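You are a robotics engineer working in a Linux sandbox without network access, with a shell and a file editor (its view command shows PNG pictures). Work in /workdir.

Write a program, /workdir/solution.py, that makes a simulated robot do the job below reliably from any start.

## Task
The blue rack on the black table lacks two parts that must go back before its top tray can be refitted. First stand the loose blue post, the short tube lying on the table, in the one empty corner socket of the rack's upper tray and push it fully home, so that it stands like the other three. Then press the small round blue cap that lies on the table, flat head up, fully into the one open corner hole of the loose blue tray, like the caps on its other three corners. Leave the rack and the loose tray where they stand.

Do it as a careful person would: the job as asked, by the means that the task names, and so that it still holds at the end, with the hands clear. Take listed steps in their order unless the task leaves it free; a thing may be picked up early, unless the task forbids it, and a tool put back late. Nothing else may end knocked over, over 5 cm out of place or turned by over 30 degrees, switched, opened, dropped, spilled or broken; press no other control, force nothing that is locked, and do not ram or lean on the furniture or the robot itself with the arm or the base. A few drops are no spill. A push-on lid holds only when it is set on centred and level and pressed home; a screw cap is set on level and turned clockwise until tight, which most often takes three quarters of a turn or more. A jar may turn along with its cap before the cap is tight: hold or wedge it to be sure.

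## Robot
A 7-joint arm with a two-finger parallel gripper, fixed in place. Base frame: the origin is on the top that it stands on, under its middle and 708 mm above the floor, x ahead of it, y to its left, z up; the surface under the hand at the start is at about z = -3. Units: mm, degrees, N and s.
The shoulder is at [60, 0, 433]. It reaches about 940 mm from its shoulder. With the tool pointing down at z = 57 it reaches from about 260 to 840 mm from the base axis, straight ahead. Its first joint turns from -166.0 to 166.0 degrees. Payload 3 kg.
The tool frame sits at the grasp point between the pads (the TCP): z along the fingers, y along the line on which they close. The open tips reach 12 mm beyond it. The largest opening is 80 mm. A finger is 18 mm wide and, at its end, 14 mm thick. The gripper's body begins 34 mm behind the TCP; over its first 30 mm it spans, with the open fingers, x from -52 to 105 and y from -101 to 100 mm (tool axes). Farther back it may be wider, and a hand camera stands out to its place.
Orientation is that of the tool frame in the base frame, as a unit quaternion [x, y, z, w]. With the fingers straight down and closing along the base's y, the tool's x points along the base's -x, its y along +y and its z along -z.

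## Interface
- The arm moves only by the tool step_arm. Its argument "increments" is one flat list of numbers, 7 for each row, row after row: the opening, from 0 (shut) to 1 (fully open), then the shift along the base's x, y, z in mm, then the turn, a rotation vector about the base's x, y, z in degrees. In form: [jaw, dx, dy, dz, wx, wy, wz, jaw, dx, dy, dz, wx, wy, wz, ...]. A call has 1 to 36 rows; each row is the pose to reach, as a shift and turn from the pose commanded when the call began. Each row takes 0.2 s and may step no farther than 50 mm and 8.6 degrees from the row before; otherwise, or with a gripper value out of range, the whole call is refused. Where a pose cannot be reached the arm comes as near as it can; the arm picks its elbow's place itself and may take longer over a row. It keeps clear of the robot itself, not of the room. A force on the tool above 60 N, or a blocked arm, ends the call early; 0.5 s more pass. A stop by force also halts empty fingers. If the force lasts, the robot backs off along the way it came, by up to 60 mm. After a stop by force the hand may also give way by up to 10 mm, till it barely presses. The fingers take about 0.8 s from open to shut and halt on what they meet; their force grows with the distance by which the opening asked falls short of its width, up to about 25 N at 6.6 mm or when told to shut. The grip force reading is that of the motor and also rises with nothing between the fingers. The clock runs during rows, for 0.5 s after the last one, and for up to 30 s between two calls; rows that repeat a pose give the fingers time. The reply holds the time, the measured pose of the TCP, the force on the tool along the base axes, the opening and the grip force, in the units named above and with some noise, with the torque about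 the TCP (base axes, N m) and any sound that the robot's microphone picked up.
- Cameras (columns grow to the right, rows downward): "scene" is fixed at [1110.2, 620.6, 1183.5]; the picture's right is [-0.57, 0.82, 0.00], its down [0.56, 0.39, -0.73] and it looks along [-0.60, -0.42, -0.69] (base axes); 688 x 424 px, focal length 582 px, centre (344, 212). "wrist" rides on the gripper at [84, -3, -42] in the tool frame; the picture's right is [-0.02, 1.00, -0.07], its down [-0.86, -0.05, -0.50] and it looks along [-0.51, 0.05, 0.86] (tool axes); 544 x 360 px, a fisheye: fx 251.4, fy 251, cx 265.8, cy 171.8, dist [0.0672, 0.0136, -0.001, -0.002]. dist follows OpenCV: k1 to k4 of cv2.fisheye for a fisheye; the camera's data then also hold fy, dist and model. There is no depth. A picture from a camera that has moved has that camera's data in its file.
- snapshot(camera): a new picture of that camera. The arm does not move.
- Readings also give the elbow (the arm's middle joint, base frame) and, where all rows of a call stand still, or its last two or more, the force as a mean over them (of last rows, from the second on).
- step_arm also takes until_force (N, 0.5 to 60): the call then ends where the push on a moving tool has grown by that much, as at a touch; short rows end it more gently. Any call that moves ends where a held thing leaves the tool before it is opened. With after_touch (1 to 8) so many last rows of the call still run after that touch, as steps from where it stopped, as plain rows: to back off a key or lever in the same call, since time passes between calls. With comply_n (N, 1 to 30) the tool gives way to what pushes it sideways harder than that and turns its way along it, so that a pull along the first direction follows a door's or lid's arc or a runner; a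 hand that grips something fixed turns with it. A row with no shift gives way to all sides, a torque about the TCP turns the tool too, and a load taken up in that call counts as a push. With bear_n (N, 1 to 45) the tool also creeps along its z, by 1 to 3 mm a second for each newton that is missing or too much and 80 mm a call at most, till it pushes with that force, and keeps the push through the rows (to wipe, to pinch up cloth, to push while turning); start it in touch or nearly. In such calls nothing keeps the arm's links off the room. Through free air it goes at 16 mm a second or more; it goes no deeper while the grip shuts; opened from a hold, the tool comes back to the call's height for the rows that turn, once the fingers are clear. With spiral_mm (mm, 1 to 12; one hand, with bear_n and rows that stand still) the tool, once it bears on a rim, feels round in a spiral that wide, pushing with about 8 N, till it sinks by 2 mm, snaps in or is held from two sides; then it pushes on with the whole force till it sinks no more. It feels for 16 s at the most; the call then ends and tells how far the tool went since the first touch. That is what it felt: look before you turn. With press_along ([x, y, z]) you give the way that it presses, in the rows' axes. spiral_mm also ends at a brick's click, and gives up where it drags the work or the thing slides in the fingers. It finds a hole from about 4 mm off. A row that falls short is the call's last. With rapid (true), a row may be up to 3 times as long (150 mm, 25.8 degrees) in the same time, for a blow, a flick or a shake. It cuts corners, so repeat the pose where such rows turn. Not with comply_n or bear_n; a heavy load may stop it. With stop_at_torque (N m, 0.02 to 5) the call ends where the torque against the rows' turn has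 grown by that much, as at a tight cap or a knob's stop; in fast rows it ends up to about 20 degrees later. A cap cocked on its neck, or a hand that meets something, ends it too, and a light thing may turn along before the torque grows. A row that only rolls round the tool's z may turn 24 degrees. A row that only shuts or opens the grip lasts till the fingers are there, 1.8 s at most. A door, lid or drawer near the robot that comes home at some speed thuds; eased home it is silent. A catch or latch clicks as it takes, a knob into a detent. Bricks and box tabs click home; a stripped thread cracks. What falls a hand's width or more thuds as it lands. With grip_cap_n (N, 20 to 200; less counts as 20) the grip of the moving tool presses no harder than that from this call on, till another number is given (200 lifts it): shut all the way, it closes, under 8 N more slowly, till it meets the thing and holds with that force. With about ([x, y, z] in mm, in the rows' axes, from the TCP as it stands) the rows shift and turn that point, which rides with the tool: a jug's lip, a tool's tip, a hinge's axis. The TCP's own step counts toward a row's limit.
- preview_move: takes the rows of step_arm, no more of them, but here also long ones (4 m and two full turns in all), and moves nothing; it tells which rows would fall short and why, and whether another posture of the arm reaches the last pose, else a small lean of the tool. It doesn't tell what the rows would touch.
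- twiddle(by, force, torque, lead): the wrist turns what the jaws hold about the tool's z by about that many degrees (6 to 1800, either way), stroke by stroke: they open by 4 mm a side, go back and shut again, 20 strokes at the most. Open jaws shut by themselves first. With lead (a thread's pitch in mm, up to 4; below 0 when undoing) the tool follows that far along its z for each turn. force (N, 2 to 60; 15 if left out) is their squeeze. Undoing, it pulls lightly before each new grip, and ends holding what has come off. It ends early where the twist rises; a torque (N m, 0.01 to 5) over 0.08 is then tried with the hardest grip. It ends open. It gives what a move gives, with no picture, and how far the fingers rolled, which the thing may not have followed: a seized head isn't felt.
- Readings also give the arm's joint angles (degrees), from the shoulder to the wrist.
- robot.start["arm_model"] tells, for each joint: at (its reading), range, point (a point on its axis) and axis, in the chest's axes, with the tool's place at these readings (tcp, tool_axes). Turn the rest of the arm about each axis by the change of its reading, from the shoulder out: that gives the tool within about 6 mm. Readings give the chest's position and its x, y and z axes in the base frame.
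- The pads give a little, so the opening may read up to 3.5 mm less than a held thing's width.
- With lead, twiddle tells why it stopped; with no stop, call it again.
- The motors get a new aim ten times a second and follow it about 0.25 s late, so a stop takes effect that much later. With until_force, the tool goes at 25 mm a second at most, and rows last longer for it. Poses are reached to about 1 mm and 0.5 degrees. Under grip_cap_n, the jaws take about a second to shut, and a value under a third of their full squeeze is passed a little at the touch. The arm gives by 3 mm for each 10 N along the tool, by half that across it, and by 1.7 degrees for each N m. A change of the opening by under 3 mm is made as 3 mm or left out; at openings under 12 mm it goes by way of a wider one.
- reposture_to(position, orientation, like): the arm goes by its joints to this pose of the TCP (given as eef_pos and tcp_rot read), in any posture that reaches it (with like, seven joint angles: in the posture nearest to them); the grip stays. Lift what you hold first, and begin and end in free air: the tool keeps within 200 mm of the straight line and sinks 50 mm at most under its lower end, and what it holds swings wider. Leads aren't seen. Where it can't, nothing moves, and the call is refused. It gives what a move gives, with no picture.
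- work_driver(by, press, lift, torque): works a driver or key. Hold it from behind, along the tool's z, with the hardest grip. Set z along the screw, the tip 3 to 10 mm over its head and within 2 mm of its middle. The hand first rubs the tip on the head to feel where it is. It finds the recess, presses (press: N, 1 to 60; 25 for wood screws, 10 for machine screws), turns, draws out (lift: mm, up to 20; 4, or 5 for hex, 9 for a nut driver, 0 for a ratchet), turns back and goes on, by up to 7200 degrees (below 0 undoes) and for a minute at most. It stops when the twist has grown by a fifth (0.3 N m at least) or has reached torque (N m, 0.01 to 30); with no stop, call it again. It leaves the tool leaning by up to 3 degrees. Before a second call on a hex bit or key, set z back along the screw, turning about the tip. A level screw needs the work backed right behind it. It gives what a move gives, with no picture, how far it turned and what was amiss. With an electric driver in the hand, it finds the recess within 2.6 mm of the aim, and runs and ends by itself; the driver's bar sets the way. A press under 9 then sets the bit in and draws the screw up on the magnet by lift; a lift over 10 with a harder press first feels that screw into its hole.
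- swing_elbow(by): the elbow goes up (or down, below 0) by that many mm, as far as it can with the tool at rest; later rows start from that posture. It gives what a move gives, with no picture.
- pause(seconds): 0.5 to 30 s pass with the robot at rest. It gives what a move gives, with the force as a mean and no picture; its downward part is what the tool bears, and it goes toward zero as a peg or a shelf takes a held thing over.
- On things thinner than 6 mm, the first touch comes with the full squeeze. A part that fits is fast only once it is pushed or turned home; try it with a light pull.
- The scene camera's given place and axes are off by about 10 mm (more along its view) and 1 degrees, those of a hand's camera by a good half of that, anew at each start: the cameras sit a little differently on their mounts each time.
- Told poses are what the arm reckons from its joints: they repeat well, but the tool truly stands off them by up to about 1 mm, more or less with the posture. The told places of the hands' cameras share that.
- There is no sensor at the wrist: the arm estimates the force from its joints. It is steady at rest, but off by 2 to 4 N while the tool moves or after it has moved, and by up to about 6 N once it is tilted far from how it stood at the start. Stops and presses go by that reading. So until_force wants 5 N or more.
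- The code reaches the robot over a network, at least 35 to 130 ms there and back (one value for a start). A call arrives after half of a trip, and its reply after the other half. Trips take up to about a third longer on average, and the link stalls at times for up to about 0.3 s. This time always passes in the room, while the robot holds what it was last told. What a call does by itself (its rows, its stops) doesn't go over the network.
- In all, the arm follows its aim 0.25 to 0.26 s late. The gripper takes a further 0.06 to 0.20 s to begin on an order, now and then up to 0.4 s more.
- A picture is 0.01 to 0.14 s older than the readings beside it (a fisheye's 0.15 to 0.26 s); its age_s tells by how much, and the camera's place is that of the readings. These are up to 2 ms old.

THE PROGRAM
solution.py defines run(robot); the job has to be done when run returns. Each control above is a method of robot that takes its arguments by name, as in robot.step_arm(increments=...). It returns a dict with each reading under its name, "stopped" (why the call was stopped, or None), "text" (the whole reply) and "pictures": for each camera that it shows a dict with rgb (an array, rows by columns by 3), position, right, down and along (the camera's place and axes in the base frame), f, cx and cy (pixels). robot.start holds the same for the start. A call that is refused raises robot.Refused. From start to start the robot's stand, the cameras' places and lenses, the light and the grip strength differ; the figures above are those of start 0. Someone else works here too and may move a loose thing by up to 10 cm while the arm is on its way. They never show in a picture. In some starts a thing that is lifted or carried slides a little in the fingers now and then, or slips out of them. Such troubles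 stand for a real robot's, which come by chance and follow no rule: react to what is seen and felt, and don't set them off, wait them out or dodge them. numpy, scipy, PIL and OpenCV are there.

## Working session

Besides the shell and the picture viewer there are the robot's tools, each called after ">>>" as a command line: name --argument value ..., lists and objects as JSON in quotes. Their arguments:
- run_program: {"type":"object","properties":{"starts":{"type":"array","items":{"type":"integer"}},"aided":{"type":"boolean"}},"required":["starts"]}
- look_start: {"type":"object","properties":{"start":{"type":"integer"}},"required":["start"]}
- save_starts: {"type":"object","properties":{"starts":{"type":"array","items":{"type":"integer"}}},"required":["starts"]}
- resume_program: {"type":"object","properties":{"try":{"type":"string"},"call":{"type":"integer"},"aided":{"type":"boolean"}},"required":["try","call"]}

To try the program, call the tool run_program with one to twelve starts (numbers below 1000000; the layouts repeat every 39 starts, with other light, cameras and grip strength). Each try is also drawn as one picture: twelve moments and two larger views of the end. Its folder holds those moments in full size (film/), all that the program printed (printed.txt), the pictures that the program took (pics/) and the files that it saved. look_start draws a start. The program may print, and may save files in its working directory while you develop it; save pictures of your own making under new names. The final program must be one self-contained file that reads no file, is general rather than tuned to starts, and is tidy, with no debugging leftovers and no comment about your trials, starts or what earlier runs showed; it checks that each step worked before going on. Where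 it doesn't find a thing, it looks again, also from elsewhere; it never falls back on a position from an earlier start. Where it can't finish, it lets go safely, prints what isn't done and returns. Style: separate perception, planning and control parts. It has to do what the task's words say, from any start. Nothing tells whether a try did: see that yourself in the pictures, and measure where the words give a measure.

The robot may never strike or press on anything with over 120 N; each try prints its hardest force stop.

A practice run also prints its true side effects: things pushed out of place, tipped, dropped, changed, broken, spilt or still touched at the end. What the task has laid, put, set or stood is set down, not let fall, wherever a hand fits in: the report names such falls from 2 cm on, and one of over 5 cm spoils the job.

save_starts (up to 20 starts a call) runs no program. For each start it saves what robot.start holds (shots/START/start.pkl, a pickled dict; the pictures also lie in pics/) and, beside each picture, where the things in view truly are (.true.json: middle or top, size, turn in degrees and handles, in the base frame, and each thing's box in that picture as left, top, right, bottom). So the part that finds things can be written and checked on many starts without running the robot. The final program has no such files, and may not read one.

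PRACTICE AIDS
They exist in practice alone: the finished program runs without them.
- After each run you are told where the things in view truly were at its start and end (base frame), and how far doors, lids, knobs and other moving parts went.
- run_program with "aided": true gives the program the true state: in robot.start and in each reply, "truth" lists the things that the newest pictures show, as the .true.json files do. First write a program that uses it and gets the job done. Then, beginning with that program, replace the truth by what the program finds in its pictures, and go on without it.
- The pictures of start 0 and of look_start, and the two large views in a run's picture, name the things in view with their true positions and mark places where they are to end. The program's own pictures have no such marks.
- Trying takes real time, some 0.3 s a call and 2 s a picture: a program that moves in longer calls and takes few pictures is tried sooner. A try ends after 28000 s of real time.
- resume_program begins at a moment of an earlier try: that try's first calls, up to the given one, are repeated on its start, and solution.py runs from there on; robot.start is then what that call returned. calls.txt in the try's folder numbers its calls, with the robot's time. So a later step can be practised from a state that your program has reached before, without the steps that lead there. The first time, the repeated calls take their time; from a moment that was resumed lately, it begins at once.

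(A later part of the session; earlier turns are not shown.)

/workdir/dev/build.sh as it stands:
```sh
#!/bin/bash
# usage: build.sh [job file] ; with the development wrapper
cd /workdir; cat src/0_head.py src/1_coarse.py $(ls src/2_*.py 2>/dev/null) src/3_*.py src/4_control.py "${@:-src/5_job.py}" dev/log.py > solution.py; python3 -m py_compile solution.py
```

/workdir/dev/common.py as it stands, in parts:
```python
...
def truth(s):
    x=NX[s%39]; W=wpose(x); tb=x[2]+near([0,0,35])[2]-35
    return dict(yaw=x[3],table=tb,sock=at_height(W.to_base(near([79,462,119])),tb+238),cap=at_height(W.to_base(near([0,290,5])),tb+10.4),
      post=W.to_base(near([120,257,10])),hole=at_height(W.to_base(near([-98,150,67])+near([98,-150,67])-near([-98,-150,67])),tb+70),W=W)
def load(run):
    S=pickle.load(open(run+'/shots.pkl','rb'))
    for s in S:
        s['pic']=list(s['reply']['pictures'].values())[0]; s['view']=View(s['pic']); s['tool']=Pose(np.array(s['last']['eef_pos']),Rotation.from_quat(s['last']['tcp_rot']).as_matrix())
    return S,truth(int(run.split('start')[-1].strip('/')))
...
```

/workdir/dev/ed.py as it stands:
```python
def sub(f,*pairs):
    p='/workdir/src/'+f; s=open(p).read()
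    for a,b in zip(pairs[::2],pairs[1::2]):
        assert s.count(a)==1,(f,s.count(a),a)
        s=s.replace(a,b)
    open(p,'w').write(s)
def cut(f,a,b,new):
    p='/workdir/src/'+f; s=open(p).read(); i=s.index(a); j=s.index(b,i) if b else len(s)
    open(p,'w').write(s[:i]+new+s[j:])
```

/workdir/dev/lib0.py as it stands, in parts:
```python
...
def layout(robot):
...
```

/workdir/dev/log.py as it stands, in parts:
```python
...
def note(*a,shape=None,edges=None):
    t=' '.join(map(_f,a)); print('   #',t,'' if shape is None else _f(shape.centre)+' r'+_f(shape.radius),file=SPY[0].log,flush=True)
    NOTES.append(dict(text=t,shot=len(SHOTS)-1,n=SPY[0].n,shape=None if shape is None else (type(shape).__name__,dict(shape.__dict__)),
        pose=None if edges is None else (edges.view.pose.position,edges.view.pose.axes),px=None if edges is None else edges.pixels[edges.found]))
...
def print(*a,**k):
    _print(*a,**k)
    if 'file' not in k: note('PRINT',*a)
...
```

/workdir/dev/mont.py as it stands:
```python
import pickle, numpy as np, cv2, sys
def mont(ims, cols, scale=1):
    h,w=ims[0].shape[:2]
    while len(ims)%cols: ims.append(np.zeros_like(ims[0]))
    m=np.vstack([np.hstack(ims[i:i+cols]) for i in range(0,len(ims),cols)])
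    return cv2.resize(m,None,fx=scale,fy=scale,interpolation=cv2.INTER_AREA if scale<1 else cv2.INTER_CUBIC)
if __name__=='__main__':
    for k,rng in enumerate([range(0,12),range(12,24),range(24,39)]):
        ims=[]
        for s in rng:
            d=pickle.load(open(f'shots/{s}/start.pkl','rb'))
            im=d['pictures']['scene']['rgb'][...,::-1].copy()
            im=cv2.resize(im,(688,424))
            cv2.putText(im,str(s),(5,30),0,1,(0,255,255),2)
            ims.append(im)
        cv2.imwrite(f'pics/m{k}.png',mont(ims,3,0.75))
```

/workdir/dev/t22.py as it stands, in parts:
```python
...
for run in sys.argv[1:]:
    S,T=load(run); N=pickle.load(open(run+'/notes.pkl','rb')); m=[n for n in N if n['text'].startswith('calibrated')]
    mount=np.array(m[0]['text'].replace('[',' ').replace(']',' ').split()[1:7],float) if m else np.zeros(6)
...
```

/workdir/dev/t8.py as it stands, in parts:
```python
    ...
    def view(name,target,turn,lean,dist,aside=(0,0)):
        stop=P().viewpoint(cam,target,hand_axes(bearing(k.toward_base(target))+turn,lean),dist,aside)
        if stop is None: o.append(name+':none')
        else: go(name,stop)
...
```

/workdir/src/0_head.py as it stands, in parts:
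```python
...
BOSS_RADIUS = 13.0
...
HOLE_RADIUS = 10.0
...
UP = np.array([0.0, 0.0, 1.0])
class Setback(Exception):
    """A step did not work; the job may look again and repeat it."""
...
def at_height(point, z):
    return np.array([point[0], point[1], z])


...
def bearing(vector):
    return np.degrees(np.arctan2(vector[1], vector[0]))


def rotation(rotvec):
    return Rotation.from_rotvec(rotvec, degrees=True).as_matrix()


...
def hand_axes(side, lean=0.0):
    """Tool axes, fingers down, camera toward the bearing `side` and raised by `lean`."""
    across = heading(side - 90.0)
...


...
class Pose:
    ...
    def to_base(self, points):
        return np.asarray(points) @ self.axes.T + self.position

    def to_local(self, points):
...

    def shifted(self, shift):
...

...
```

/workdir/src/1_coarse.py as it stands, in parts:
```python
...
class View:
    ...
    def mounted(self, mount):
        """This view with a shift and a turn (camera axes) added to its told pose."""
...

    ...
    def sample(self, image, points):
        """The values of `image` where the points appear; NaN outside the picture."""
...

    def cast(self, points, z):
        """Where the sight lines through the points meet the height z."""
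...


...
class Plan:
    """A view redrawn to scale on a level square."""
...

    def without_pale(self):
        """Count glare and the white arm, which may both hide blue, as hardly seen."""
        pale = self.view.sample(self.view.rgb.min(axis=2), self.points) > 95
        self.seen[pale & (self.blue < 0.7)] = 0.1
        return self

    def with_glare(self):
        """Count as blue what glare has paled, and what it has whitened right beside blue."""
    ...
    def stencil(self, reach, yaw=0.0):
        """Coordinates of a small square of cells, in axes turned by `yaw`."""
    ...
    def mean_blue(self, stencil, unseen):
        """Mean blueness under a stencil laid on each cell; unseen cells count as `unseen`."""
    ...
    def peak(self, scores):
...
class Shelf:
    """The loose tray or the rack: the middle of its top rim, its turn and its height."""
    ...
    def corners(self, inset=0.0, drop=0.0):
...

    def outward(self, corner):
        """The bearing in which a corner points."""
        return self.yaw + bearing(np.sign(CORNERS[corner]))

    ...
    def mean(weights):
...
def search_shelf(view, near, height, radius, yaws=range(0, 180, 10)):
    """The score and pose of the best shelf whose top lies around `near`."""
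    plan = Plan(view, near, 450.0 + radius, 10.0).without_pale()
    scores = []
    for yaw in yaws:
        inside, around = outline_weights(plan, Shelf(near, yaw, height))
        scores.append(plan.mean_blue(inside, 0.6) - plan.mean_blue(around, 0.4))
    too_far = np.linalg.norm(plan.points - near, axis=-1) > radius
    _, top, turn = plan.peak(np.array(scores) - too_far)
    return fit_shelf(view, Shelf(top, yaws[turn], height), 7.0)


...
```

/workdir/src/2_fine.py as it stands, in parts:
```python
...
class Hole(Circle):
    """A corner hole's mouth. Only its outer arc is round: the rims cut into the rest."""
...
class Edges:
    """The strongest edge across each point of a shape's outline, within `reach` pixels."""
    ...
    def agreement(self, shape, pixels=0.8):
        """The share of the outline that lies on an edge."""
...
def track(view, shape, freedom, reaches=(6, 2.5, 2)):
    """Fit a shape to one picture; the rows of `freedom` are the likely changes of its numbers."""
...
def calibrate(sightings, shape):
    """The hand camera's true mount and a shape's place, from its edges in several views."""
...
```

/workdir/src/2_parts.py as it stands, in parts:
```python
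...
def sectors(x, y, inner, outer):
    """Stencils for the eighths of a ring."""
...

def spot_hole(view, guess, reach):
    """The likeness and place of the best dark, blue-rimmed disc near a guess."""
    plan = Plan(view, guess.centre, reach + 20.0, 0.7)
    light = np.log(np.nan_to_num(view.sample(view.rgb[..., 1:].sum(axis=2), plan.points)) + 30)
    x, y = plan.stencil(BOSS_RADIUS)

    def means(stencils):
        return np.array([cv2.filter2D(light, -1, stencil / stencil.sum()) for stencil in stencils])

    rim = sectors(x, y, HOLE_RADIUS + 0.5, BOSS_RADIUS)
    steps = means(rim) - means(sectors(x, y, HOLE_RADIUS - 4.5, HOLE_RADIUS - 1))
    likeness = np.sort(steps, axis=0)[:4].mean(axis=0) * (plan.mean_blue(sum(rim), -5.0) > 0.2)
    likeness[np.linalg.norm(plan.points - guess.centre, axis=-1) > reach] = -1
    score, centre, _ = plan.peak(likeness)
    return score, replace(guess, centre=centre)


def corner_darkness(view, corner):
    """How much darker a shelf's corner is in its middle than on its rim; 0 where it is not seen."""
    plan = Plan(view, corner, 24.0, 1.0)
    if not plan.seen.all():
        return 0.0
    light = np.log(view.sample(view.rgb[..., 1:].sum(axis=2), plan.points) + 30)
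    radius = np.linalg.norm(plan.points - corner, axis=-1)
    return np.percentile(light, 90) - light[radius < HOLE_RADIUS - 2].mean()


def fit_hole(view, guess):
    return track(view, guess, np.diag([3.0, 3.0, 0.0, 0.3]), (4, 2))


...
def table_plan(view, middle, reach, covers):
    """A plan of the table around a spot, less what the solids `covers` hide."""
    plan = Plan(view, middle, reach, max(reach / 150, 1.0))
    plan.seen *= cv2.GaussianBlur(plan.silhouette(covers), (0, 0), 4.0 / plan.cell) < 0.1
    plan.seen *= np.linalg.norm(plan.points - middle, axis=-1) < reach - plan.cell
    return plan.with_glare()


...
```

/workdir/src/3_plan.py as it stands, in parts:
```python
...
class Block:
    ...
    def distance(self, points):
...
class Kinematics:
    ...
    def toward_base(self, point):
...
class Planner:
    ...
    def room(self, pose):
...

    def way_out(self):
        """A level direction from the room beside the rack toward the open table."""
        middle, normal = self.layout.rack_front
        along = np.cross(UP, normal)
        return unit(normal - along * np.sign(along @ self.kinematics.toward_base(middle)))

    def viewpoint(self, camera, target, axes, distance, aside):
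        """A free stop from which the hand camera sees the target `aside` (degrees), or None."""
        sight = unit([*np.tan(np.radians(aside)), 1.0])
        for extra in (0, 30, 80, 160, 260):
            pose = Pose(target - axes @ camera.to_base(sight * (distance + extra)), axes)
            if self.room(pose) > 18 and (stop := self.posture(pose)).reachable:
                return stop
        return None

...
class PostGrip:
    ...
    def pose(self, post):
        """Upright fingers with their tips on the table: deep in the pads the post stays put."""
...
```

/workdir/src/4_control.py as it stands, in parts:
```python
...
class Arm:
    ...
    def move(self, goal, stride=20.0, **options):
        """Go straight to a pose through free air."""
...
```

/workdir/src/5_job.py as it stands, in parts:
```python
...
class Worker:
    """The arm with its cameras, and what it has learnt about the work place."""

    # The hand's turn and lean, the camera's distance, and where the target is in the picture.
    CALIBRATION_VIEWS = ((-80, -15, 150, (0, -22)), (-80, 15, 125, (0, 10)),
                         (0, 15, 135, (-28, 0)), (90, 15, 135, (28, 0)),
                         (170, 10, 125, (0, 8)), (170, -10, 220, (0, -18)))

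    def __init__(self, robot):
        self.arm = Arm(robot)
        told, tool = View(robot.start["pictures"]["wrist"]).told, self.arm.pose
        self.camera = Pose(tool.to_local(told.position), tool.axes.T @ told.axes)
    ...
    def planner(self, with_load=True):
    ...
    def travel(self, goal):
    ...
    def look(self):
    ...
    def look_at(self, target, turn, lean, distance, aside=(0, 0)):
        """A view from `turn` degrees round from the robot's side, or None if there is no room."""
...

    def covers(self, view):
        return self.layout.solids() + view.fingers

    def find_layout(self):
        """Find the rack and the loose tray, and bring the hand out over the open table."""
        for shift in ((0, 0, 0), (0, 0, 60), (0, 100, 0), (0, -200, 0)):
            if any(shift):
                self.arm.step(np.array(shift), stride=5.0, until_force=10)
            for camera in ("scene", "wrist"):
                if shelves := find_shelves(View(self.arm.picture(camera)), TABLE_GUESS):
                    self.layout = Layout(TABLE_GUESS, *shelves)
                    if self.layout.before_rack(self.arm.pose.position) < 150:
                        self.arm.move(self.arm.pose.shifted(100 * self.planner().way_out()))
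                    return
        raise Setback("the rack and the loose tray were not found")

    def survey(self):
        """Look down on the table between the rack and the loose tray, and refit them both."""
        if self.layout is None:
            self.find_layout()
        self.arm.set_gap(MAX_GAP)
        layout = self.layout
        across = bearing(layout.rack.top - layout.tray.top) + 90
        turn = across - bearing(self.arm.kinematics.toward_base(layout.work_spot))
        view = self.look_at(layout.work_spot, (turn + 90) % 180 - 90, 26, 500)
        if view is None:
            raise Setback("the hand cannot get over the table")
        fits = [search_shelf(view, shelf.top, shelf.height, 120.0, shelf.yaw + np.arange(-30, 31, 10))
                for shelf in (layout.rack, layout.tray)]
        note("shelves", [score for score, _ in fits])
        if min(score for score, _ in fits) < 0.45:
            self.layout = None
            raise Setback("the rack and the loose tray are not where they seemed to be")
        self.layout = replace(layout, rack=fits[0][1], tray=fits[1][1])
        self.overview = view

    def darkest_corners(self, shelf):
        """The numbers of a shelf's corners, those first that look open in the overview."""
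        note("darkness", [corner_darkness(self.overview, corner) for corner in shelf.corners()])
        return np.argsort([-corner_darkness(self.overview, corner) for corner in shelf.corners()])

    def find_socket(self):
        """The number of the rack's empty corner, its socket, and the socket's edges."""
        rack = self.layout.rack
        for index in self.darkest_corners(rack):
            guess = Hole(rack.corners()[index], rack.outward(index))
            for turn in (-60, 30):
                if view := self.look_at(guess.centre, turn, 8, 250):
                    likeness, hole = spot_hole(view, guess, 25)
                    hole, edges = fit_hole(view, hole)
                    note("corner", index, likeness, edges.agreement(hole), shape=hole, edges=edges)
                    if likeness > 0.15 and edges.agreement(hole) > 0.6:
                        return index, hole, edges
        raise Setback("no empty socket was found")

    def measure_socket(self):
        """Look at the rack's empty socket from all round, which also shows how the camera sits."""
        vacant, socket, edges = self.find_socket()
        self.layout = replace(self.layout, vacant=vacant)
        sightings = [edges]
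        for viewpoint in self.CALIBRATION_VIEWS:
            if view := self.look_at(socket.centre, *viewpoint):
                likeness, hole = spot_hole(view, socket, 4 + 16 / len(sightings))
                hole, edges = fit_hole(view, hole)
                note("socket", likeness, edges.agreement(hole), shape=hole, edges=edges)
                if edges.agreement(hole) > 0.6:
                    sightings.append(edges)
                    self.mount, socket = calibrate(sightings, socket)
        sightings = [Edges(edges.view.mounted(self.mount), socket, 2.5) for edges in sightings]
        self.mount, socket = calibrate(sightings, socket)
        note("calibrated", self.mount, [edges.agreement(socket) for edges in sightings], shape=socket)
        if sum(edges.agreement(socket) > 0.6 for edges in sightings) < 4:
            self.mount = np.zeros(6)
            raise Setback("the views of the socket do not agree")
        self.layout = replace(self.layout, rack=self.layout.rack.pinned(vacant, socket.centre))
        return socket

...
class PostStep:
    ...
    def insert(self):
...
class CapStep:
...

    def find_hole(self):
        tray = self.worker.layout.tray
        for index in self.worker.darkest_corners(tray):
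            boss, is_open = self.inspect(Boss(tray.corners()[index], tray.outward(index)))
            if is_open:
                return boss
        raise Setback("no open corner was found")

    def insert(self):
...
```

View /workdir/start0/pics/000_scene.png

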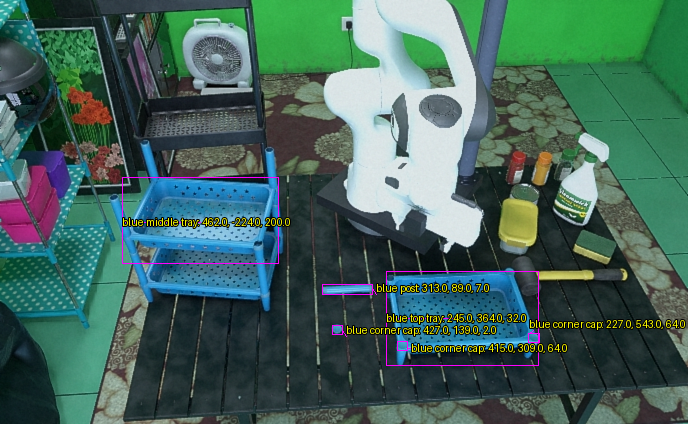

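```bash
cd /workdir && cat > dev/t24.py <<'E'
exec(open('/workdir/dev/common.py').read())
R=Pose(np.array([200,594,0.]),rotation(UP*-9.3))
seen={}
for s in range(0,39):
    for c in('scene','wrist'):
        try: T=json.load(open(f'shots/{s}/pics/000_{c}.true.json'))['things']
        except FileNotFoundError: continue
        W=truth(s)['W']
        for t in T:
            l=R.to_local(W.to_local(t['centre']))
            k=(t['name'],tuple((l/40).round()))
            if k not in seen and np.hypot(*l[:2])<700: seen[k]=1; print(s,t['name'],l.round(),t.get('size'))
for s in range(39):
    W=truth(s)['W']; print(s,R.to_local(W.to_local([60,0,0])).round()[:2],end=' ')
E
OMP_NUM_THREADS=1 python3 dev/t24.py; cat runs/022_start102/log.txt | cut -c1-170 | head -50
```

```text
0 blue middle tray [ -0.   0. 203.] [222.0, 326.0, 70.0]
0 blue top tray [-101. -618.   35.] [222.0, 326.0, 70.0]
0 blue corner cap [-222. -486.   67.] [24.0, 24.0, 10.0]
0 blue corner cap [-149. -333.    5.] [24.0, 24.0, 10.0]
0 blue post [ -25. -345.   10.] [20.0, 20.0, 126.0]
1 blue post [  98. -149.  287.] [20.0, 20.0, 126.0]
1 blue post [ -98. -151.  119.] [20.0, 20.0, 126.0]
1 long black post [ 199. -109.  489.] [15.0, 15.0, 318.0]
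1 blue post [  98. -149.  119.] [20.0, 20.0, 126.0]
1 blue post [-98. 149. 287.] [20.0, 20.0, 126.0]
5 blue post [ 98. 150. 287.] [20.0, 20.0, 126.0]
5 short black post [ 199. -109.  172.] [15.0, 15.0, 248.0]
5 long black post [134. 180. 489.] [15.0, 15.0, 318.0]
5 black middle tray [242.  53. 313.] [179.0, 321.0, 62.0]
5 blue post [-98. 149. 119.] [20.0, 20.0, 126.0]
5 blue bottom tray [-0.  0. 35.] [222.0, 326.0, 70.0]
5 blue post [ 98. 150. 119.] [20.0, 20.0, 126.0]
5 short black post [134. 180. 172.] [15.0, 15.0, 248.0]
5 black top tray [242.  53. 665.] [179.0, 321.0, 62.0]
8 long black post [134. 180. 489.] [15.0, 15.0, 318.0]
8 long black post [349. -74. 489.] [15.0, 15.0, 318.0]
8 short black post [134. 180. 172.] [15.0, 15.0, 248.0]
11 short black post [350. -75. 172.] [15.0, 15.0, 248.0]
11 long black post [284. 214. 489.] [15.0, 15.0, 318.0]
15 black corner cap [ 200. -109.  694.] [18.0, 18.0, 10.0]
21 black corner cap [349. -74. 694.] [18.0, 18.0, 10.0]
21 black corner cap [133. 180. 694.] [18.0, 18.0, 10.0]
28 short black post [284. 214. 172.] [15.0, 15.0, 248.0]
0 [ 239. -393.] 1 [ 236. -498.] 2 [ 313. -494.] 3 [ 278. -321.] 4 [ 277. -420.] 5 [ 284. -428.] 6 [ 288. -430.] 7 [ 257. -466.] 8 [ 288. -379.] 9 [ 199. -393.] 10 [ 219. -404.] 11 [ 225. -497.] 12 [ 307. -368.] 13 [ 200. -385.] 14 [ 317. -409.] 15 [ 307. -387.] 16 [ 229. -511.] 17 [ 334. -470.] 18 [ 199. -362.] 19 [ 253. -465.] 20 [ 283. -425.] 21 [ 263. -502.] 22 [ 322. -421.] 23 [ 270. -394.] 24 [ 214. -396.] 25 [ 321. -423.] 26 [ 287. -437.] 27 [ 277. -401.] 28 [ 243. -508.] 29 [ 296. -343.] 30 [ 298. -400.] 31 [ 279. -388.] 32 [ 259. -427.] 33 [ 243. -427.] 34 [ 247. -449.] 35 [ 255. -383.] 36 [ 271. -425.] 37 [ 236. -413.] 38 [ 242. -457.] 1 pause 1.1 [444.2, -195.5, 364.7] F [0.0, 0.0, 0.0] g 80.1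 q [11, -19, -38, 145, -15, 51, -16] {} 
2 snap find_layout
3 step_ 8.6 [453.4, -95.6, 364.5] F [0.3, -1.4, 0.4] g 80.1 q [14, -22, -28, 150, -13, 50, -3] {'d': [9.4, 99.6, 0.0]} 
4 repos 10.2 [453.8, -96.1, 404.0] F [-1.2, -0.4, -1.6] g 80.1 q [14, -26, -26, 147, -13, 57, -3] {'like': [14, -26, -26, 147, -13, 57, -3]} 
5 repos 11.8 [298.2, 62.3, 410.6] F [-0.2, 0.5, -0.8] g 80.1 q [39, -39, -18, 154, -13, 90, 0] {'like': [41, -39, -20, 153, -13, 91, 1]} 
6 pause 13.0 [297.9, 62.3, 410.1] F [-0.3, 0.3, -0.9] g 80.1 q [39, -39, -18, 154, -13, 90, 0] {} 
7 snap survey
   # shelves [0.65 0.85] 
   # darkness [0.34 0.95 0.00 0.00] 
8 repos 17.6 [277.3, -90.0, 399.0] F [-0.4, -1.5, -0.4] g 80.1 q [-80, -79, 43, 165, 44, 98, 19] {'like': [-77, -76, 41, 165, 42, 95, 21]} 
9 pause 18.8 [277.2, -90.1, 398.9] F [-0.5, -1.4, -0.4] g 80.1 q [-80, -79, 43, 165, 44, 98, 19] {} 
10 snap find_socket
   # corner 1 0.26 0.58 [ 289.32 -108.92 235. ] r9.80
11 repos 22.5 [260.1, -147.0, 399.1] F [-0.2, 0.8, 0.4] g 80.1 q [-88, -76, 48, 163, 38, 90, -77] {'like': [-87, -76, 47, 163, 38, 90, -76]} 
12 pause 23.6 [260.1, -146.9, 399.1] F [-0.3, 0.8, 0.4] g 80.1 q [-88, -76, 48, 163, 38, 90, -77] {} 
13 snap find_socket
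   # corner 1 0.09 0.55 [ 274.45 -125.32 235. ] r10.02
14 repos 27.3 [409.3, 24.3, 399.0] F [-1.2, -0.8, -0.2] g 80.1 q [-58, -51, 52, 150, 43, 79, 26] {'like': [-60, -54, 54, 150, 46, 82, 24]} 
15 pause 28.5 [409.3, 24.1, 399.0] F [-1.2, -0.7, -0.1] g 80.1 q [-58, -51, 52, 150, 43, 79, 26] {} 
16 snap find_socket
   # corner 0 0.29 0.55 [434.05 20.77 235. ] r10.05
17 repos 31.4 [421.5, -34.0, 399.7] F [0.8, 0.2, 0.6] g 80.1 q [-37, -32, 32, 149, 12, 65, -46] {'like': [-40, -32, 34, 149, 14, 66, -47]} 
18 pause 32.6 [421.5, -34.0, 399.8] F [0.8, 0.2, 0.5] g 80.1 q [-37, -32, 32, 149, 12, 65, -46] {} 
19 snap find_socket
   # corner 0 0.02 0.19 [440.22 -25.01 235. ] r10.04
20 repos 36.1 [480.6, -314.0, 399.1] F [-0.6, 0.0, -0.3] g 80.1 q [-53, 0, 15, 122, 8, 62, 56] {'like': [-54, 0, 15, 122, 8, 62, 56]} 
21 pause 37.3 [480.6, -313.8, 399.1] F [-0.6, 0.2, -0.4] g 80.1 q [-53, 0, 15, 122, 8, 62, 57] {} 
22 snap find_socket
   # corner 2 0.26 0.45 [ 478.62 -345.22 235. ] r9.83
23 repos 40.5 [453.2, -366.3, 399.2] F [-1.5, 1.1, -0.1] g 80.1 q [-53, 4, 12, 118, -5, 65, -30] {'like': [-45, 4, 3, 117, -5, 66, -30]} 
24 pause 41.6 [453.1, -366.1, 399.4] F [-0.9, 0.7, 0.0] g 80.1 q [-53, 4, 12, 118, -5, 66, -30] {} 
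25 snap find_socket
   # corner 2 0.10 0.35 [ 498.87 -349.6 235. ] r10.01
26 repos 44.8 [534.9, -278.5, 438.9] F [-0.9, -0.1, -0.8] g 80.1 q [-8, 7, -26, 107, 8, 77, 10] {'like': [-7, 7, -27, 107, 8, 78, 10]} 
27 repos 46.8 [616.9, -191.1, 399.4] F [-1.0, 0.2, 0.7] g 80.1 q [34, 20, -60, 107, 26, 70, 44] {'like': [36, 22, -63, 107, 27, 70, 43]} 
28 pause 48.0 [616.8, -191.2, 399.4] F [-1.2, 0.0, 0.7] g 80.1 q [34, 20, -60, 107, 26, 70, 44] {} 
29 snap find_socket
   # corner 3 0.13 0.45 [ 621.6 -208.24 235. ] r9.80
30 repos 51.5 [607.3, -249.6, 398.9] F [0.2, 1.0, -0.7] g 80.1 q [37, 36, -73, 101, 29, 75, -53] {'like': [38, 38, -76, 101, 32, 77, -55]} 
31 pause 52.7 [607.2, -249.7, 398.9] F [0.0, 1.2, -0.9] g 80.1 q [37, 36, -73, 102, 29, 75, -53] {} 
32 snap find_socket
   # corner 3 0.07 0.39 [ 651.72 -211. 235. ] r9.74
   # PRINT Setback in standing the post in the rack's empty socket: no empty socket was found. 
33 repos 55.9 [455.6, -102.1, 444.3] F [-0.8, 0.2, -0.6] g 80.1 q [37, -9, -51, 121, 0, 94, -27] {'like': [35, -8, -49, 120, 0, 95, -28]} 
34 repos 57.6 [305.7, 45.9, 410.3] F [0.3, 1.0, -0.4] g 80.1 q [37, -39, -19, 153, -14, 90, -2] {'like': [40, -39, -22, 153, -16, 91, -1]} 
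35 pause 58.8 [305.8, 45.9, 410.2] F [0.2, 0.8, -0.4] g 80.1 q [37, -39, -19, 153, -14, 90, -2] {} 
36 snap survey
   # shelves [0.66 0.85] 
   # darkness [0.84 0.66 0.00 0.00] 
37 repos 61.5 [411.9, 26.0, 399.5] F [-1.4, -0.6, -0.3] g 80.1 q [11, -31, -10, 153, 2, 62, 61] {'like': [11, -31, -10, 153, 2, 61, 61]} 
```

```bash
cd /workdir && cat > dev/t25.py <<'E'
# all hole candidates round all four rack corners in logged views
exec(open('/workdir/dev/common.py').read())
rng=np.random.default_rng(0); out=[]
def cands(view,guess,reach):
    plan = Plan(view, guess.centre, reach + 20.0, 0.7)
    light = np.log(np.nan_to_num(view.sample(view.rgb[..., 1:].sum(axis=2), plan.points)) + 30)
    x, y = plan.stencil(BOSS_RADIUS)
    def means(stencils): return np.array([cv2.filter2D(light, -1, stencil / stencil.sum()) for stencil in stencils])
    rim = sectors(x, y, HOLE_RADIUS + 0.5, BOSS_RADIUS)
    steps = means(rim) - means(sectors(x, y, HOLE_RADIUS - 4.5, HOLE_RADIUS - 1))
    likeness = np.sort(steps, axis=0)[:4].mean(axis=0); low=np.sort(steps,axis=0)[:2].mean(axis=0); allm=steps.mean(axis=0)
    blue=plan.mean_blue(sum(rim), -5.0); blue2=plan.with_glare().mean_blue(sum(rim), -5.0)
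    likeness[np.linalg.norm(plan.points - guess.centre, axis=-1) > reach] = -1
    likeness[blue<-0.01]=-1
    for k in range(4):
        score, centre, _ = plan.peak(likeness); i=np.unravel_index(np.argmax(likeness),likeness.shape)
        if score<0.08: break
        h,e=fit_hole(view,replace(guess,centre=centre))
        yield dict(k=k,like=score,low=low[i],allm=allm[i],blue=blue[i],blue2=blue2[i],ag=e.agreement(h),ag5=e.agreement(h,.5),c=h.centre,r=h.radius,dark=corner_darkness(view,h.centre),moved=np.linalg.norm(h.centre-centre))
        likeness[np.linalg.norm(plan.points - centre, axis=-1) < 10] = -1
for run in sys.argv[2:]:
    S,T=load(run); N=pickle.load(open(run+'/notes.pkl','rb')); m=[n for n in N if n['text'].startswith('calibrated')]
    mount=np.array(m[0]['text'].replace('[',' ').replace(']',' ').split()[1:7],float) if m else np.zeros(6)
    rack=Shelf(at_height(T['W'].to_base([200,594,0]),T['table']+238),T['yaw']-9.3,238); vac=np.argmin(np.linalg.norm(rack.corners()-T['sock'],axis=1))
    for s in S:
        if s['tag'] in('survey','find_socket','measure_socket') and s['n']<(m[0]['n']+1 if m else 45):
            v=s['view'].mounted(mount)
            for i,c in enumerate(rack.corners()):
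                for d in cands(v,Hole(c+rng.uniform(-1,1,3)*[12,12,6],rack.outward(i)),30):
                    err=np.linalg.norm(v.cast(d['c'],c[2])-c)
                    out.append(dict(d,name=run.split('start')[-1]+':'+str(s['n']),run=run,n=s['n'],tag=s['tag'],corner=(i-vac)%4,err=err,true=i==vac and err<(4 if m else 12),dist=np.linalg.norm(v.eye-c)))
pickle.dump(out,open(sys.argv[1],'wb'))
E
export OMP_NUM_THREADS=1; (time python3 dev/t25.py /tmp/h1.pkl runs/016* runs/017* ) & python3 dev/t25.py /tmp/h2.pkl runs/019* runs/022*; wait
cat > dev/t26.py <<'E'
import pickle,numpy as np
D=pickle.load(open('/tmp/h1.pkl','rb'))+pickle.load(open('/tmp/h2.pkl','rb'))
f=lambda d:f"{d['name']} {d['tag'][:6]} c{d['corner']} k{d['k']} like {d['like']:.2f} low {d['low']:.2f} ag {d['ag']:.2f} ag5 {d['ag5']:.2f} blue {d['blue']:.2f} {d['blue2']:.2f} dark {d['dark']:.2f} mv {d['moved']:.1f} err {d['err']:.0f} dist {d['dist']:.0f}"
T=[d for d in D if d['true']]; F=[d for d in D if not d['true']]
print(len(T),len(F),'survey true',sum(d['tag']=='survey' for d in T),'of',len({d['run']+d['name'] for d in D if d['tag']=='survey'}))
for k in('like','ag','blue2'):
    print('true low',k); [print(' ',f(d)) for d in sorted(T,key=lambda d:d[k])[:6]]
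print('false high ag'); [print(' ',f(d)) for d in sorted(F,key=lambda d:-d['ag'])[:14]]
print('false high like'); [print(' ',f(d)) for d in sorted([d for d in F if d['ag']>.6],key=lambda d:-d['like'])[:14]]
E
python3 dev/t26.py
```

```text
332 1802 survey true 32 of 43
true low like
  59:5 survey c0 k1 like 0.13 low -0.01 ag 0.84 ag5 0.71 blue 0.34 0.41 dark 1.09 mv 3.7 err 3 dist 335
  102:32 find_s c0 k0 like 0.21 low 0.16 ag 0.71 ag5 0.55 blue 0.58 0.64 dark 0.91 mv 1.3 err 9 dist 351
  78:9 find_s c0 k0 like 0.22 low 0.10 ag 0.81 ag5 0.77 blue 0.67 0.81 dark 0.72 mv 1.1 err 2 dist 255
  17:15 measur c0 k0 like 0.22 low 0.04 ag 0.90 ag5 0.90 blue 0.90 0.91 dark 0.80 mv 0.9 err 1 dist 128
  3:28 measur c0 k0 like 0.22 low 0.19 ag 1.00 ag5 0.97 blue 0.77 0.77 dark 0.64 mv 0.8 err 1 dist 227
  17:29 measur c0 k0 like 0.23 low 0.18 ag 1.00 ag5 0.97 blue 0.65 0.77 dark 0.56 mv 1.0 err 0 dist 222
true low ag
  102:36 survey c0 k0 like 0.29 low 0.23 ag 0.65 ag5 0.58 blue 0.13 0.28 dark 0.82 mv 2.0 err 9 dist 330
  17:6 survey c0 k0 like 0.29 low 0.12 ag 0.68 ag5 0.68 blue 0.52 0.64 dark 0.92 mv 1.3 err 2 dist 317
  69:21 measur c0 k0 like 0.59 low 0.23 ag 0.68 ag5 0.65 blue 0.69 0.69 dark 1.35 mv 0.4 err 1 dist 139
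  102:32 find_s c0 k0 like 0.21 low 0.16 ag 0.71 ag5 0.55 blue 0.58 0.64 dark 0.91 mv 1.3 err 9 dist 351
  5:21 measur c0 k0 like 0.82 low 0.73 ag 0.74 ag5 0.74 blue 0.74 0.74 dark 1.70 mv 0.5 err 1 dist 141
  7:22 measur c0 k0 like 0.90 low 0.79 ag 0.74 ag5 0.74 blue 0.78 0.78 dark 1.66 mv 0.3 err 2 dist 134
true low blue2
  102:36 survey c0 k0 like 0.29 low 0.23 ag 0.65 ag5 0.58 blue 0.13 0.28 dark 0.82 mv 2.0 err 9 dist 330
  2:21 measur c0 k0 like 0.71 low 0.51 ag 0.77 ag5 0.74 blue 0.40 0.41 dark 1.59 mv 0.4 err 1 dist 136
  59:5 survey c0 k1 like 0.13 low -0.01 ag 0.84 ag5 0.71 blue 0.34 0.41 dark 1.09 mv 3.7 err 3 dist 335
  102:42 find_s c0 k0 like 0.25 low 0.18 ag 0.84 ag5 0.77 blue 0.04 0.45 dark 0.75 mv 1.7 err 6 dist 258
  102:19 find_s c0 k0 like 0.25 low 0.21 ag 0.87 ag5 0.81 blue 0.05 0.47 dark 0.76 mv 1.6 err 6 dist 260
  70:9 find_s c0 k0 like 0.59 low 0.49 ag 1.00 ag5 1.00 blue 0.52 0.52 dark 1.45 mv 0.3 err 1 dist 277
false high ag
  11:6 survey c0 k0 like 0.59 low 0.50 ag 1.00 ag5 0.97 blue 0.62 0.64 dark 1.30 mv 0.7 err 6 dist 357
  60:11 find_s c0 k0 like 1.05 low 0.98 ag 1.00 ag5 0.97 blue 0.26 0.44 dark 1.55 mv 1.1 err 5 dist 384
  16:12 find_s c0 k0 like 0.65 low 0.62 ag 0.97 ag5 0.94 blue 0.49 0.54 dark 1.25 mv 0.9 err 5 dist 385
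  11:12 find_s c0 k0 like 0.66 low 0.64 ag 0.90 ag5 0.87 blue 0.48 0.48 dark 1.23 mv 1.9 err 6 dist 388
  102:29 find_s c2 k1 like 0.12 low -0.02 ag 0.90 ag5 0.81 blue 0.01 0.01 dark 0.90 mv 3.6 err 19 dist 352
  17:12 measur c3 k0 like 0.10 low 0.08 ag 0.87 ag5 0.77 blue 1.00 1.00 dark 0.40 mv 1.3 err 6 dist 384
  75:26 measur c1 k0 like 0.12 low 0.08 ag 0.87 ag5 0.68 blue 0.73 0.73 dark 0.50 mv 1.3 err 17 dist 340
  11:9 find_s c1 k1 like 0.16 low 0.13 ag 0.84 ag5 0.77 blue 0.43 0.43 dark 0.83 mv 1.3 err 15 dist 262
  16:34 measur c1 k0 like 0.18 low 0.13 ag 0.84 ag5 0.52 blue 0.64 0.64 dark 0.69 mv 3.4 err 16 dist 341
  11:15 find_s c2 k1 like 0.19 low 0.14 ag 0.81 ag5 0.71 blue 0.48 0.48 dark 1.19 mv 8.4 err 11 dist 546
  67:28 measur c1 k0 like 0.43 low 0.37 ag 0.81 ag5 0.71 blue 0.48 0.48 dark 1.10 mv 2.8 err 23 dist 324
  67:14 measur c1 k1 like 0.14 low 0.07 ag 0.81 ag5 0.61 blue 0.65 0.89 dark 0.00 mv 0.7 err 15 dist 267
  1:6 survey c0 k1 like 0.09 low 0.08 ag 0.77 ag5 0.58 blue 0.00 0.01 dark 0.40 mv 1.2 err 26 dist 336
  2:8 find_s c2 k3 like 0.09 low 0.07 ag 0.77 ag5 0.68 blue 0.42 0.42 dark 0.25 mv 3.1 err 22 dist 516
false high like
  60:11 find_s c0 k0 like 1.05 low 0.98 ag 1.00 ag5 0.97 blue 0.26 0.44 dark 1.55 mv 1.1 err 5 dist 384
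  11:12 find_s c0 k0 like 0.66 low 0.64 ag 0.90 ag5 0.87 blue 0.48 0.48 dark 1.23 mv 1.9 err 6 dist 388
  16:12 find_s c0 k0 like 0.65 low 0.62 ag 0.97 ag5 0.94 blue 0.49 0.54 dark 1.25 mv 0.9 err 5 dist 385
  11:6 survey c0 k0 like 0.59 low 0.50 ag 1.00 ag5 0.97 blue 0.62 0.64 dark 1.30 mv 0.7 err 6 dist 357
  67:28 measur c1 k0 like 0.43 low 0.37 ag 0.81 ag5 0.71 blue 0.48 0.48 dark 1.10 mv 2.8 err 23 dist 324
  67:28 measur c1 k0 like 0.42 low 0.39 ag 0.77 ag5 0.65 blue 0.49 0.49 dark 1.09 mv 2.9 err 23 dist 324
  63:27 measur c1 k0 like 0.41 low 0.39 ag 0.68 ag5 0.55 blue 0.55 0.55 dark 1.36 mv 3.1 err 19 dist 325
  7:28 measur c1 k0 like 0.40 low 0.30 ag 0.77 ag5 0.71 blue 0.41 0.41 dark 1.11 mv 2.0 err 24 dist 324
  4:29 measur c1 k0 like 0.36 low 0.34 ag 0.74 ag5 0.55 blue 0.55 0.55 dark 1.30 mv 2.8 err 19 dist 320
  9:26 measur c1 k0 like 0.35 low 0.21 ag 0.71 ag5 0.52 blue 0.39 0.42 dark 1.08 mv 1.3 err 21 dist 331
  63:24 measur c1 k0 like 0.34 low 0.20 ag 0.61 ag5 0.55 blue 0.27 0.37 dark 0.00 mv 2.4 err 21 dist 262
  4:6 survey c1 k1 like 0.30 low 0.26 ag 0.61 ag5 0.48 blue 0.36 0.36 dark 1.92 mv 0.8 err 40 dist 318
  10:27 measur c1 k0 like 0.29 low 0.23 ag 0.68 ag5 0.68 blue 0.48 0.48 dark 1.23 mv 2.8 err 20 dist 318
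  4:9 find_s c2 k0 like 0.29 low 0.23 ag 0.65 ag5 0.52 blue 0.42 0.42 dark 1.36 mv 6.2 err 15 dist 493
real	0m36.459s
user	0m35.968s
sys	0m0.223s
```

```bash
cd /workdir && cat > dev/t26.py <<'E'
import pickle,numpy as np
D=pickle.load(open('/tmp/h1.pkl','rb'))+pickle.load(open('/tmp/h2.pkl','rb'))
f=lambda d:f"{d['name']} {d['tag'][:6]} c{d['corner']} k{d['k']} like {d['like']:.2f} low {d['low']:.2f} ag {d['ag']:.2f} ag5 {d['ag5']:.2f} blue {d['blue']:.2f} {d['blue2']:.2f} dark {d['dark']:.2f} mv {d['moved']:.1f} err {d['err']:.0f} dist {d['dist']:.0f}"
V={}
for d in D:
    d['true']=d['true'] or (d['corner']==0 and d['err']<7)
    V.setdefault((d['run'],d['n']),[]).append(d)
for name,sc in dict(like=lambda d:d['like'],la=lambda d:d['like']*d['ag'],la2=lambda d:d['like']*d['ag']**2,la5=lambda d:d['like']*d['ag5']**2,low=lambda d:max(d['low'],0)*d['ag']**2).items():
    for scope in(lambda d:d['corner']==0,lambda d:True):
        o=[]
        for k,ds in V.items():
            t=[sc(d) for d in ds if d['true']]; fl=[sc(d) for d in ds if not d['true'] and scope(d) and d['ag']>.6]
            if t: o.append((max(t),max(fl+[0]),ds[0]['name']+ds[0]['tag'][0]))
        print(name,'min true %.2f'%min(a[0] for a in o),*[f'{n}({a:.2f},{b:.2f})' for a,b,n in sorted(o,key=lambda a:a[0]/max(a[1],.01))[:6]])
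print([ds[0]['name']+ds[0]['tag'][0] for ds in V.values() if not any(d['true'] for d in ds)])
E
python3 dev/t26.py; cat dev/t21.py
```

```text
like min true 0.13 59:5s(0.13,0.14) 17:6s(0.29,0.17) 68:6s(0.52,0.20) 72:6s(0.40,0.14) 64:8f(0.39,0.11) 78:6s(0.38,0.10)
like min true 0.13 67:28m(0.38,0.43) 67:28m(0.39,0.42) 59:5s(0.13,0.14) 7:28m(0.40,0.40) 9:26m(0.38,0.35) 102:16f(0.26,0.22)
la min true 0.05 59:5s(0.11,0.09) 17:6s(0.19,0.13) 68:6s(0.52,0.13) 102:10f(0.26,0.06) 72:6s(0.40,0.09) 78:6s(0.35,0.07)
la min true 0.05 67:28m(0.37,0.35) 6:5s(0.11,0.10) 67:28m(0.39,0.33) 59:5s(0.11,0.09) 7:28m(0.40,0.31) 17:6s(0.19,0.13)
la2 min true 0.02 17:6s(0.13,0.10) 59:5s(0.09,0.06) 70:12f(0.02,0.00) 102:10f(0.19,0.04) 68:6s(0.52,0.09) 6:5s(0.06,0.00)
la2 min true 0.02 6:5s(0.06,0.06) 67:28m(0.36,0.28) 17:6s(0.13,0.10) 67:28m(0.39,0.25) 59:5s(0.09,0.06) 7:28m(0.40,0.24)
la5 min true 0.02 70:12f(0.02,0.00) 6:5s(0.02,0.00) 17:6s(0.13,0.06) 59:5s(0.07,0.03) 102:10f(0.18,0.03) 68:6s(0.42,0.07)
la5 min true 0.02 6:5s(0.02,0.04) 67:28m(0.34,0.22) 70:12f(0.02,0.00) 7:28m(0.40,0.20) 17:6s(0.13,0.06) 67:28m(0.36,0.18)
low min true 0.00 59:5s(0.00,0.02) 70:12f(0.00,0.00) 6:5s(0.01,0.00) 17:6s(0.05,0.05) 17:15m(0.03,0.00) 102:10f(0.17,0.03)
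low min true 0.00 59:5s(0.00,0.02) 70:12f(0.00,0.00) 6:5s(0.01,0.04) 17:6s(0.05,0.05) 17:12m(0.07,0.06) 67:28m(0.30,0.24)
['1:6s', '1:12f', '7:6s', '13:11s', '16:6s', '7:6s', '60:5s', '66:6s', '102:7s', '102:13f', '102:22f', '102:25f', '102:29f', '77:6s']
# plans around the true socket in the first close-up of each run
exec(open('/workdir/dev/common.py').read())
ims=[]
for run in sys.argv[1:]:
    S,T=load(run)
    for n in pickle.load(open(run+'/notes.pkl','rb')):
        if n['text'].startswith('corner') and n['n']<45:
            v=S[n['shot']]['view']; g=v.cast(v.pose.to_base([0,0,100]),235)
            if np.linalg.norm(g-T['sock'])>50: continue
            p=Plan(v,g,35.,.7); im=np.nan_to_num(np.dstack([v.sample(v.rgb[...,c],p.points) for c in(2,1,0)])).astype(np.uint8)
            im=np.hstack([im,cv2.cvtColor((p.blue*255).astype(np.uint8),cv2.COLOR_GRAY2BGR)]); cv2.putText(im,run.split('start')[-1]+n['text'][8:],(2,10),0,.35,(0,255,255),1); ims.append(im)
cv2.imwrite('pics/v.png',mont(ims,8))
```

```bash
cd /workdir && cp -r src /tmp/src_before_socket && python3 - <<'E'
import sys; sys.path.insert(0,'dev')
from ed import *
cut('2_parts.py','def spot_hole','def corner_darkness','''def spot_holes(view, guess, reach):
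    """The likeness and place of up to three dark discs with lighter rims near a guess."""
    plan = Plan(view, guess.centre, reach + 20.0, 0.7)
    light = plan.light()
    x, y = plan.stencil(BOSS_RADIUS)

    def means(inner, outer):
        return np.array([cv2.filter2D(light, -1, sector / sector.sum())
                         for sector in sectors(x, y, inner, outer)])

    steps = means(HOLE_RADIUS + 0.5, BOSS_RADIUS) - means(HOLE_RADIUS - 4.5, HOLE_RADIUS - 1)
    likeness = np.sort(steps, axis=0)[:4].mean(axis=0) * (plan.distance(guess.centre) < reach)
    for _ in range(3):
        score, centre, _ = plan.peak(likeness)
        if score > 0.12:
            yield score, replace(guess, centre=centre)
        likeness[plan.distance(centre) < HOLE_RADIUS] = 0


def locate_hole(view, guesses, reach):
    """The place and edges of the clearest round hole near some guesses, or None."""
    fits = [(likeness, *track(view, spot, np.diag([3.0, 3.0, 0.0, 0.3]), (4, 2)))
            for guess in guesses for likeness, spot in spot_holes(view, guess, reach)]
    scored = [(likeness * edges.agreement(hole) ** 2, (hole, edges))
              for likeness, hole, edges in fits if edges.agreement(hole) > 0.6]
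    note("holes", sorted([s for s, _ in scored])[::-1])
    return max(scored, key=lambda pair: pair[0])[1] if scored else None


''')
sub('2_parts.py','''    light = np.log(view.sample(view.rgb[..., 1:].sum(axis=2), plan.points) + 30)
    radius = np.linalg.norm(plan.points - corner, axis=-1)
    return np.percentile(light, 90) - light[radius < HOLE_RADIUS - 2].mean()


def fit_hole(view, guess):
    return track(view, guess, np.diag([3.0, 3.0, 0.0, 0.3]), (4, 2))
''','''    light = plan.light()
    return np.percentile(light, 90) - light[plan.distance(corner) < HOLE_RADIUS - 2].mean()
''','np.linalg.norm(plan.points - middle, axis=-1) < reach','plan.distance(middle) < reach')
sub('1_coarse.py','''    def without_pale(self):''','''    def distance(self, point):
        return np.linalg.norm(self.points - point, axis=-1)

    def light(self):
        """The logarithm of each cell's brightness in green and blue."""
        brightness = self.view.sample(self.view.rgb[..., 1:].sum(axis=2), self.points)
        return np.log(np.nan_to_num(brightness) + 30)

    def without_pale(self):''','''    too_far = np.linalg.norm(plan.points - near, axis=-1) > radius
    _, top, turn = plan.peak(np.array(scores) - too_far)''','''    _, top, turn = plan.peak(np.array(scores) - (plan.distance(near) > radius))''',
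'''    def outward(self, corner):''','''    def corner_at(self, point):
        return int(np.argmin(np.linalg.norm(self.corners() - point, axis=1)))

    def outward(self, corner):''')
cut('3_plan.py','    def way_out','    def viewpoint','''    def off_rack(self, ahead, along):
        """A level shift out from the rack's front, and along it away from the robot."""
        middle, normal = self.layout.rack_front
        edge = np.cross(UP, normal)
        return ahead * normal - along * edge * np.sign(edge @ self.kinematics.toward_base(middle))

''')
sub('5_job.py','''    # The hand's turn and lean,''','''    # How far the camera is before the rack's front, along it and over it.
    SEARCH_VIEWS = ((110, 20, 230), (110, 110, 210), (150, 60, 180), (120, 170, 260),
                    (110, 90, 380), (110, 0, 380))
    # The hand's turn and lean,''',
'self.arm.move(self.arm.pose.shifted(100 * self.planner().way_out()))','self.arm.move(self.arm.pose.shifted(self.planner().off_rack(70, 70)))',
'''    def covers(self, view):''','''    def look_down(self, target, distance):
        """A view from above whose long side runs from the loose tray to the rack, or None."""
        across = bearing(self.layout.rack.top - self.layout.tray.top) + 90
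        turn = across - bearing(self.arm.kinematics.toward_base(self.layout.work_spot))
        turn = (turn + 90) % 180 - 90
        return self.look_at(target, turn, 26, distance)

    def covers(self, view):''')
E
grep -n "look_at" src/*.py
```

```text
src/5_job.py:38:    def look_at(self, target, turn, lean, distance, aside=(0, 0)):
src/5_job.py:52:        return self.look_at(target, turn, 26, distance)
src/5_job.py:78:        view = self.look_at(layout.work_spot, (turn + 90) % 180 - 90, 26, 500)
src/5_job.py:101:                if view := self.look_at(guess.centre, turn, 8, 250):
src/5_job.py:115:            if view := self.look_at(socket.centre, *viewpoint):
src/5_job.py:141:            if self.layout.before_rack(place) > 60 and (view := self.look_at(place, 0, 15, 330)):
```

```bash
cd /workdir && python3 - <<'E'
import sys; sys.path.insert(0,'dev')
from ed import *
cut('5_job.py','    def look_at(','    def covers(','''    def look_from(self, side, target, lean, distance, aside=(0, 0)):
        """A view with the hand's camera toward the bearing `side`, or None if there is no room."""
        stop = self.planner().viewpoint(self.camera, target, hand_axes(side, lean), distance, aside)
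        if stop is None:
            return None
        self.travel(stop)
        return self.look()

    def look_at(self, target, turn, *viewpoint):
        """A view from `turn` degrees round from the robot's side."""
        side = bearing(self.arm.kinematics.toward_base(target)) + turn
        return self.look_from(side, target, *viewpoint)

    def look_down(self, target, distance):
        """A view from above whose long side runs from the loose tray to the rack."""
        across = np.cross(UP, self.layout.rack.top - self.layout.tray.top)
        across *= np.sign(across @ self.arm.kinematics.toward_base(self.layout.work_spot))
        return self.look_from(bearing(across), target, 26, distance)

''')
cut('5_job.py','        across = bearing(layout.rack.top - layout.tray.top) + 90','        if view is None:\n            raise Setback("the hand cannot','''        view = self.look_down(layout.work_spot, 500)
''')
cut('5_job.py','    def darkest_corners','        sightings = [Edges(edges.view','''    def find_socket(self):
        """The hole on which two views from before the rack agree, and its edges in them."""
        rack, (middle, _) = self.layout.rack, self.layout.rack_front
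        guesses = [Hole(corner, rack.outward(index)) for index, corner in enumerate(rack.corners())]
        seen = []
        for ahead, along, over in self.SEARCH_VIEWS:
            view = self.look_down(middle + self.planner().off_rack(ahead, along), over)
            if view and (found := locate_hole(view, guesses, 32)):
                hole, edges = found
                note("corner", edges.agreement(hole), shape=hole, edges=edges)
                for other, other_edges in seen:
                    if np.linalg.norm(hole.centre - other.centre) < 8:
                        return hole, [other_edges, edges]
                seen.append(found)
        raise Setback("no empty socket was found")

    def measure_socket(self):
        """Look at the rack's empty socket from all round, which also shows how the camera sits."""
        socket, sightings = self.find_socket()
        vacant = self.layout.rack.corner_at(socket.centre)
        self.layout = replace(self.layout, vacant=vacant)
        for viewpoint in self.CALIBRATION_VIEWS:
            view = self.look_at(socket.centre, *viewpoint)
            if view and (found := locate_hole(view, [socket], 40 / len(sightings))):
                note("socket", found[1].agreement(found[0]), shape=found[0], edges=found[1])
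                sightings.append(found[1])
                self.mount, socket = calibrate(sightings, socket)
''')
sub('5_job.py','> 0.6 for edges in sightings) < 4','> 0.6 for edges in sightings) < 5',
'''        for index in self.worker.darkest_corners(tray):
''','''        darkness = [corner_darkness(self.worker.overview, corner) for corner in tray.corners()]
        note("darkness", darkness)
        for index in np.argsort(darkness)[::-1]:
''','''    def find_hole(self):
''','''    def find_hole(self):
        """Inspect the tray's corners, those first that look open in the overview."""
''')
E
bash dev/build.sh; grep -n "way_out\|fit_hole\|spot_hole\b" src/*.py
```

```text
(no output)
```

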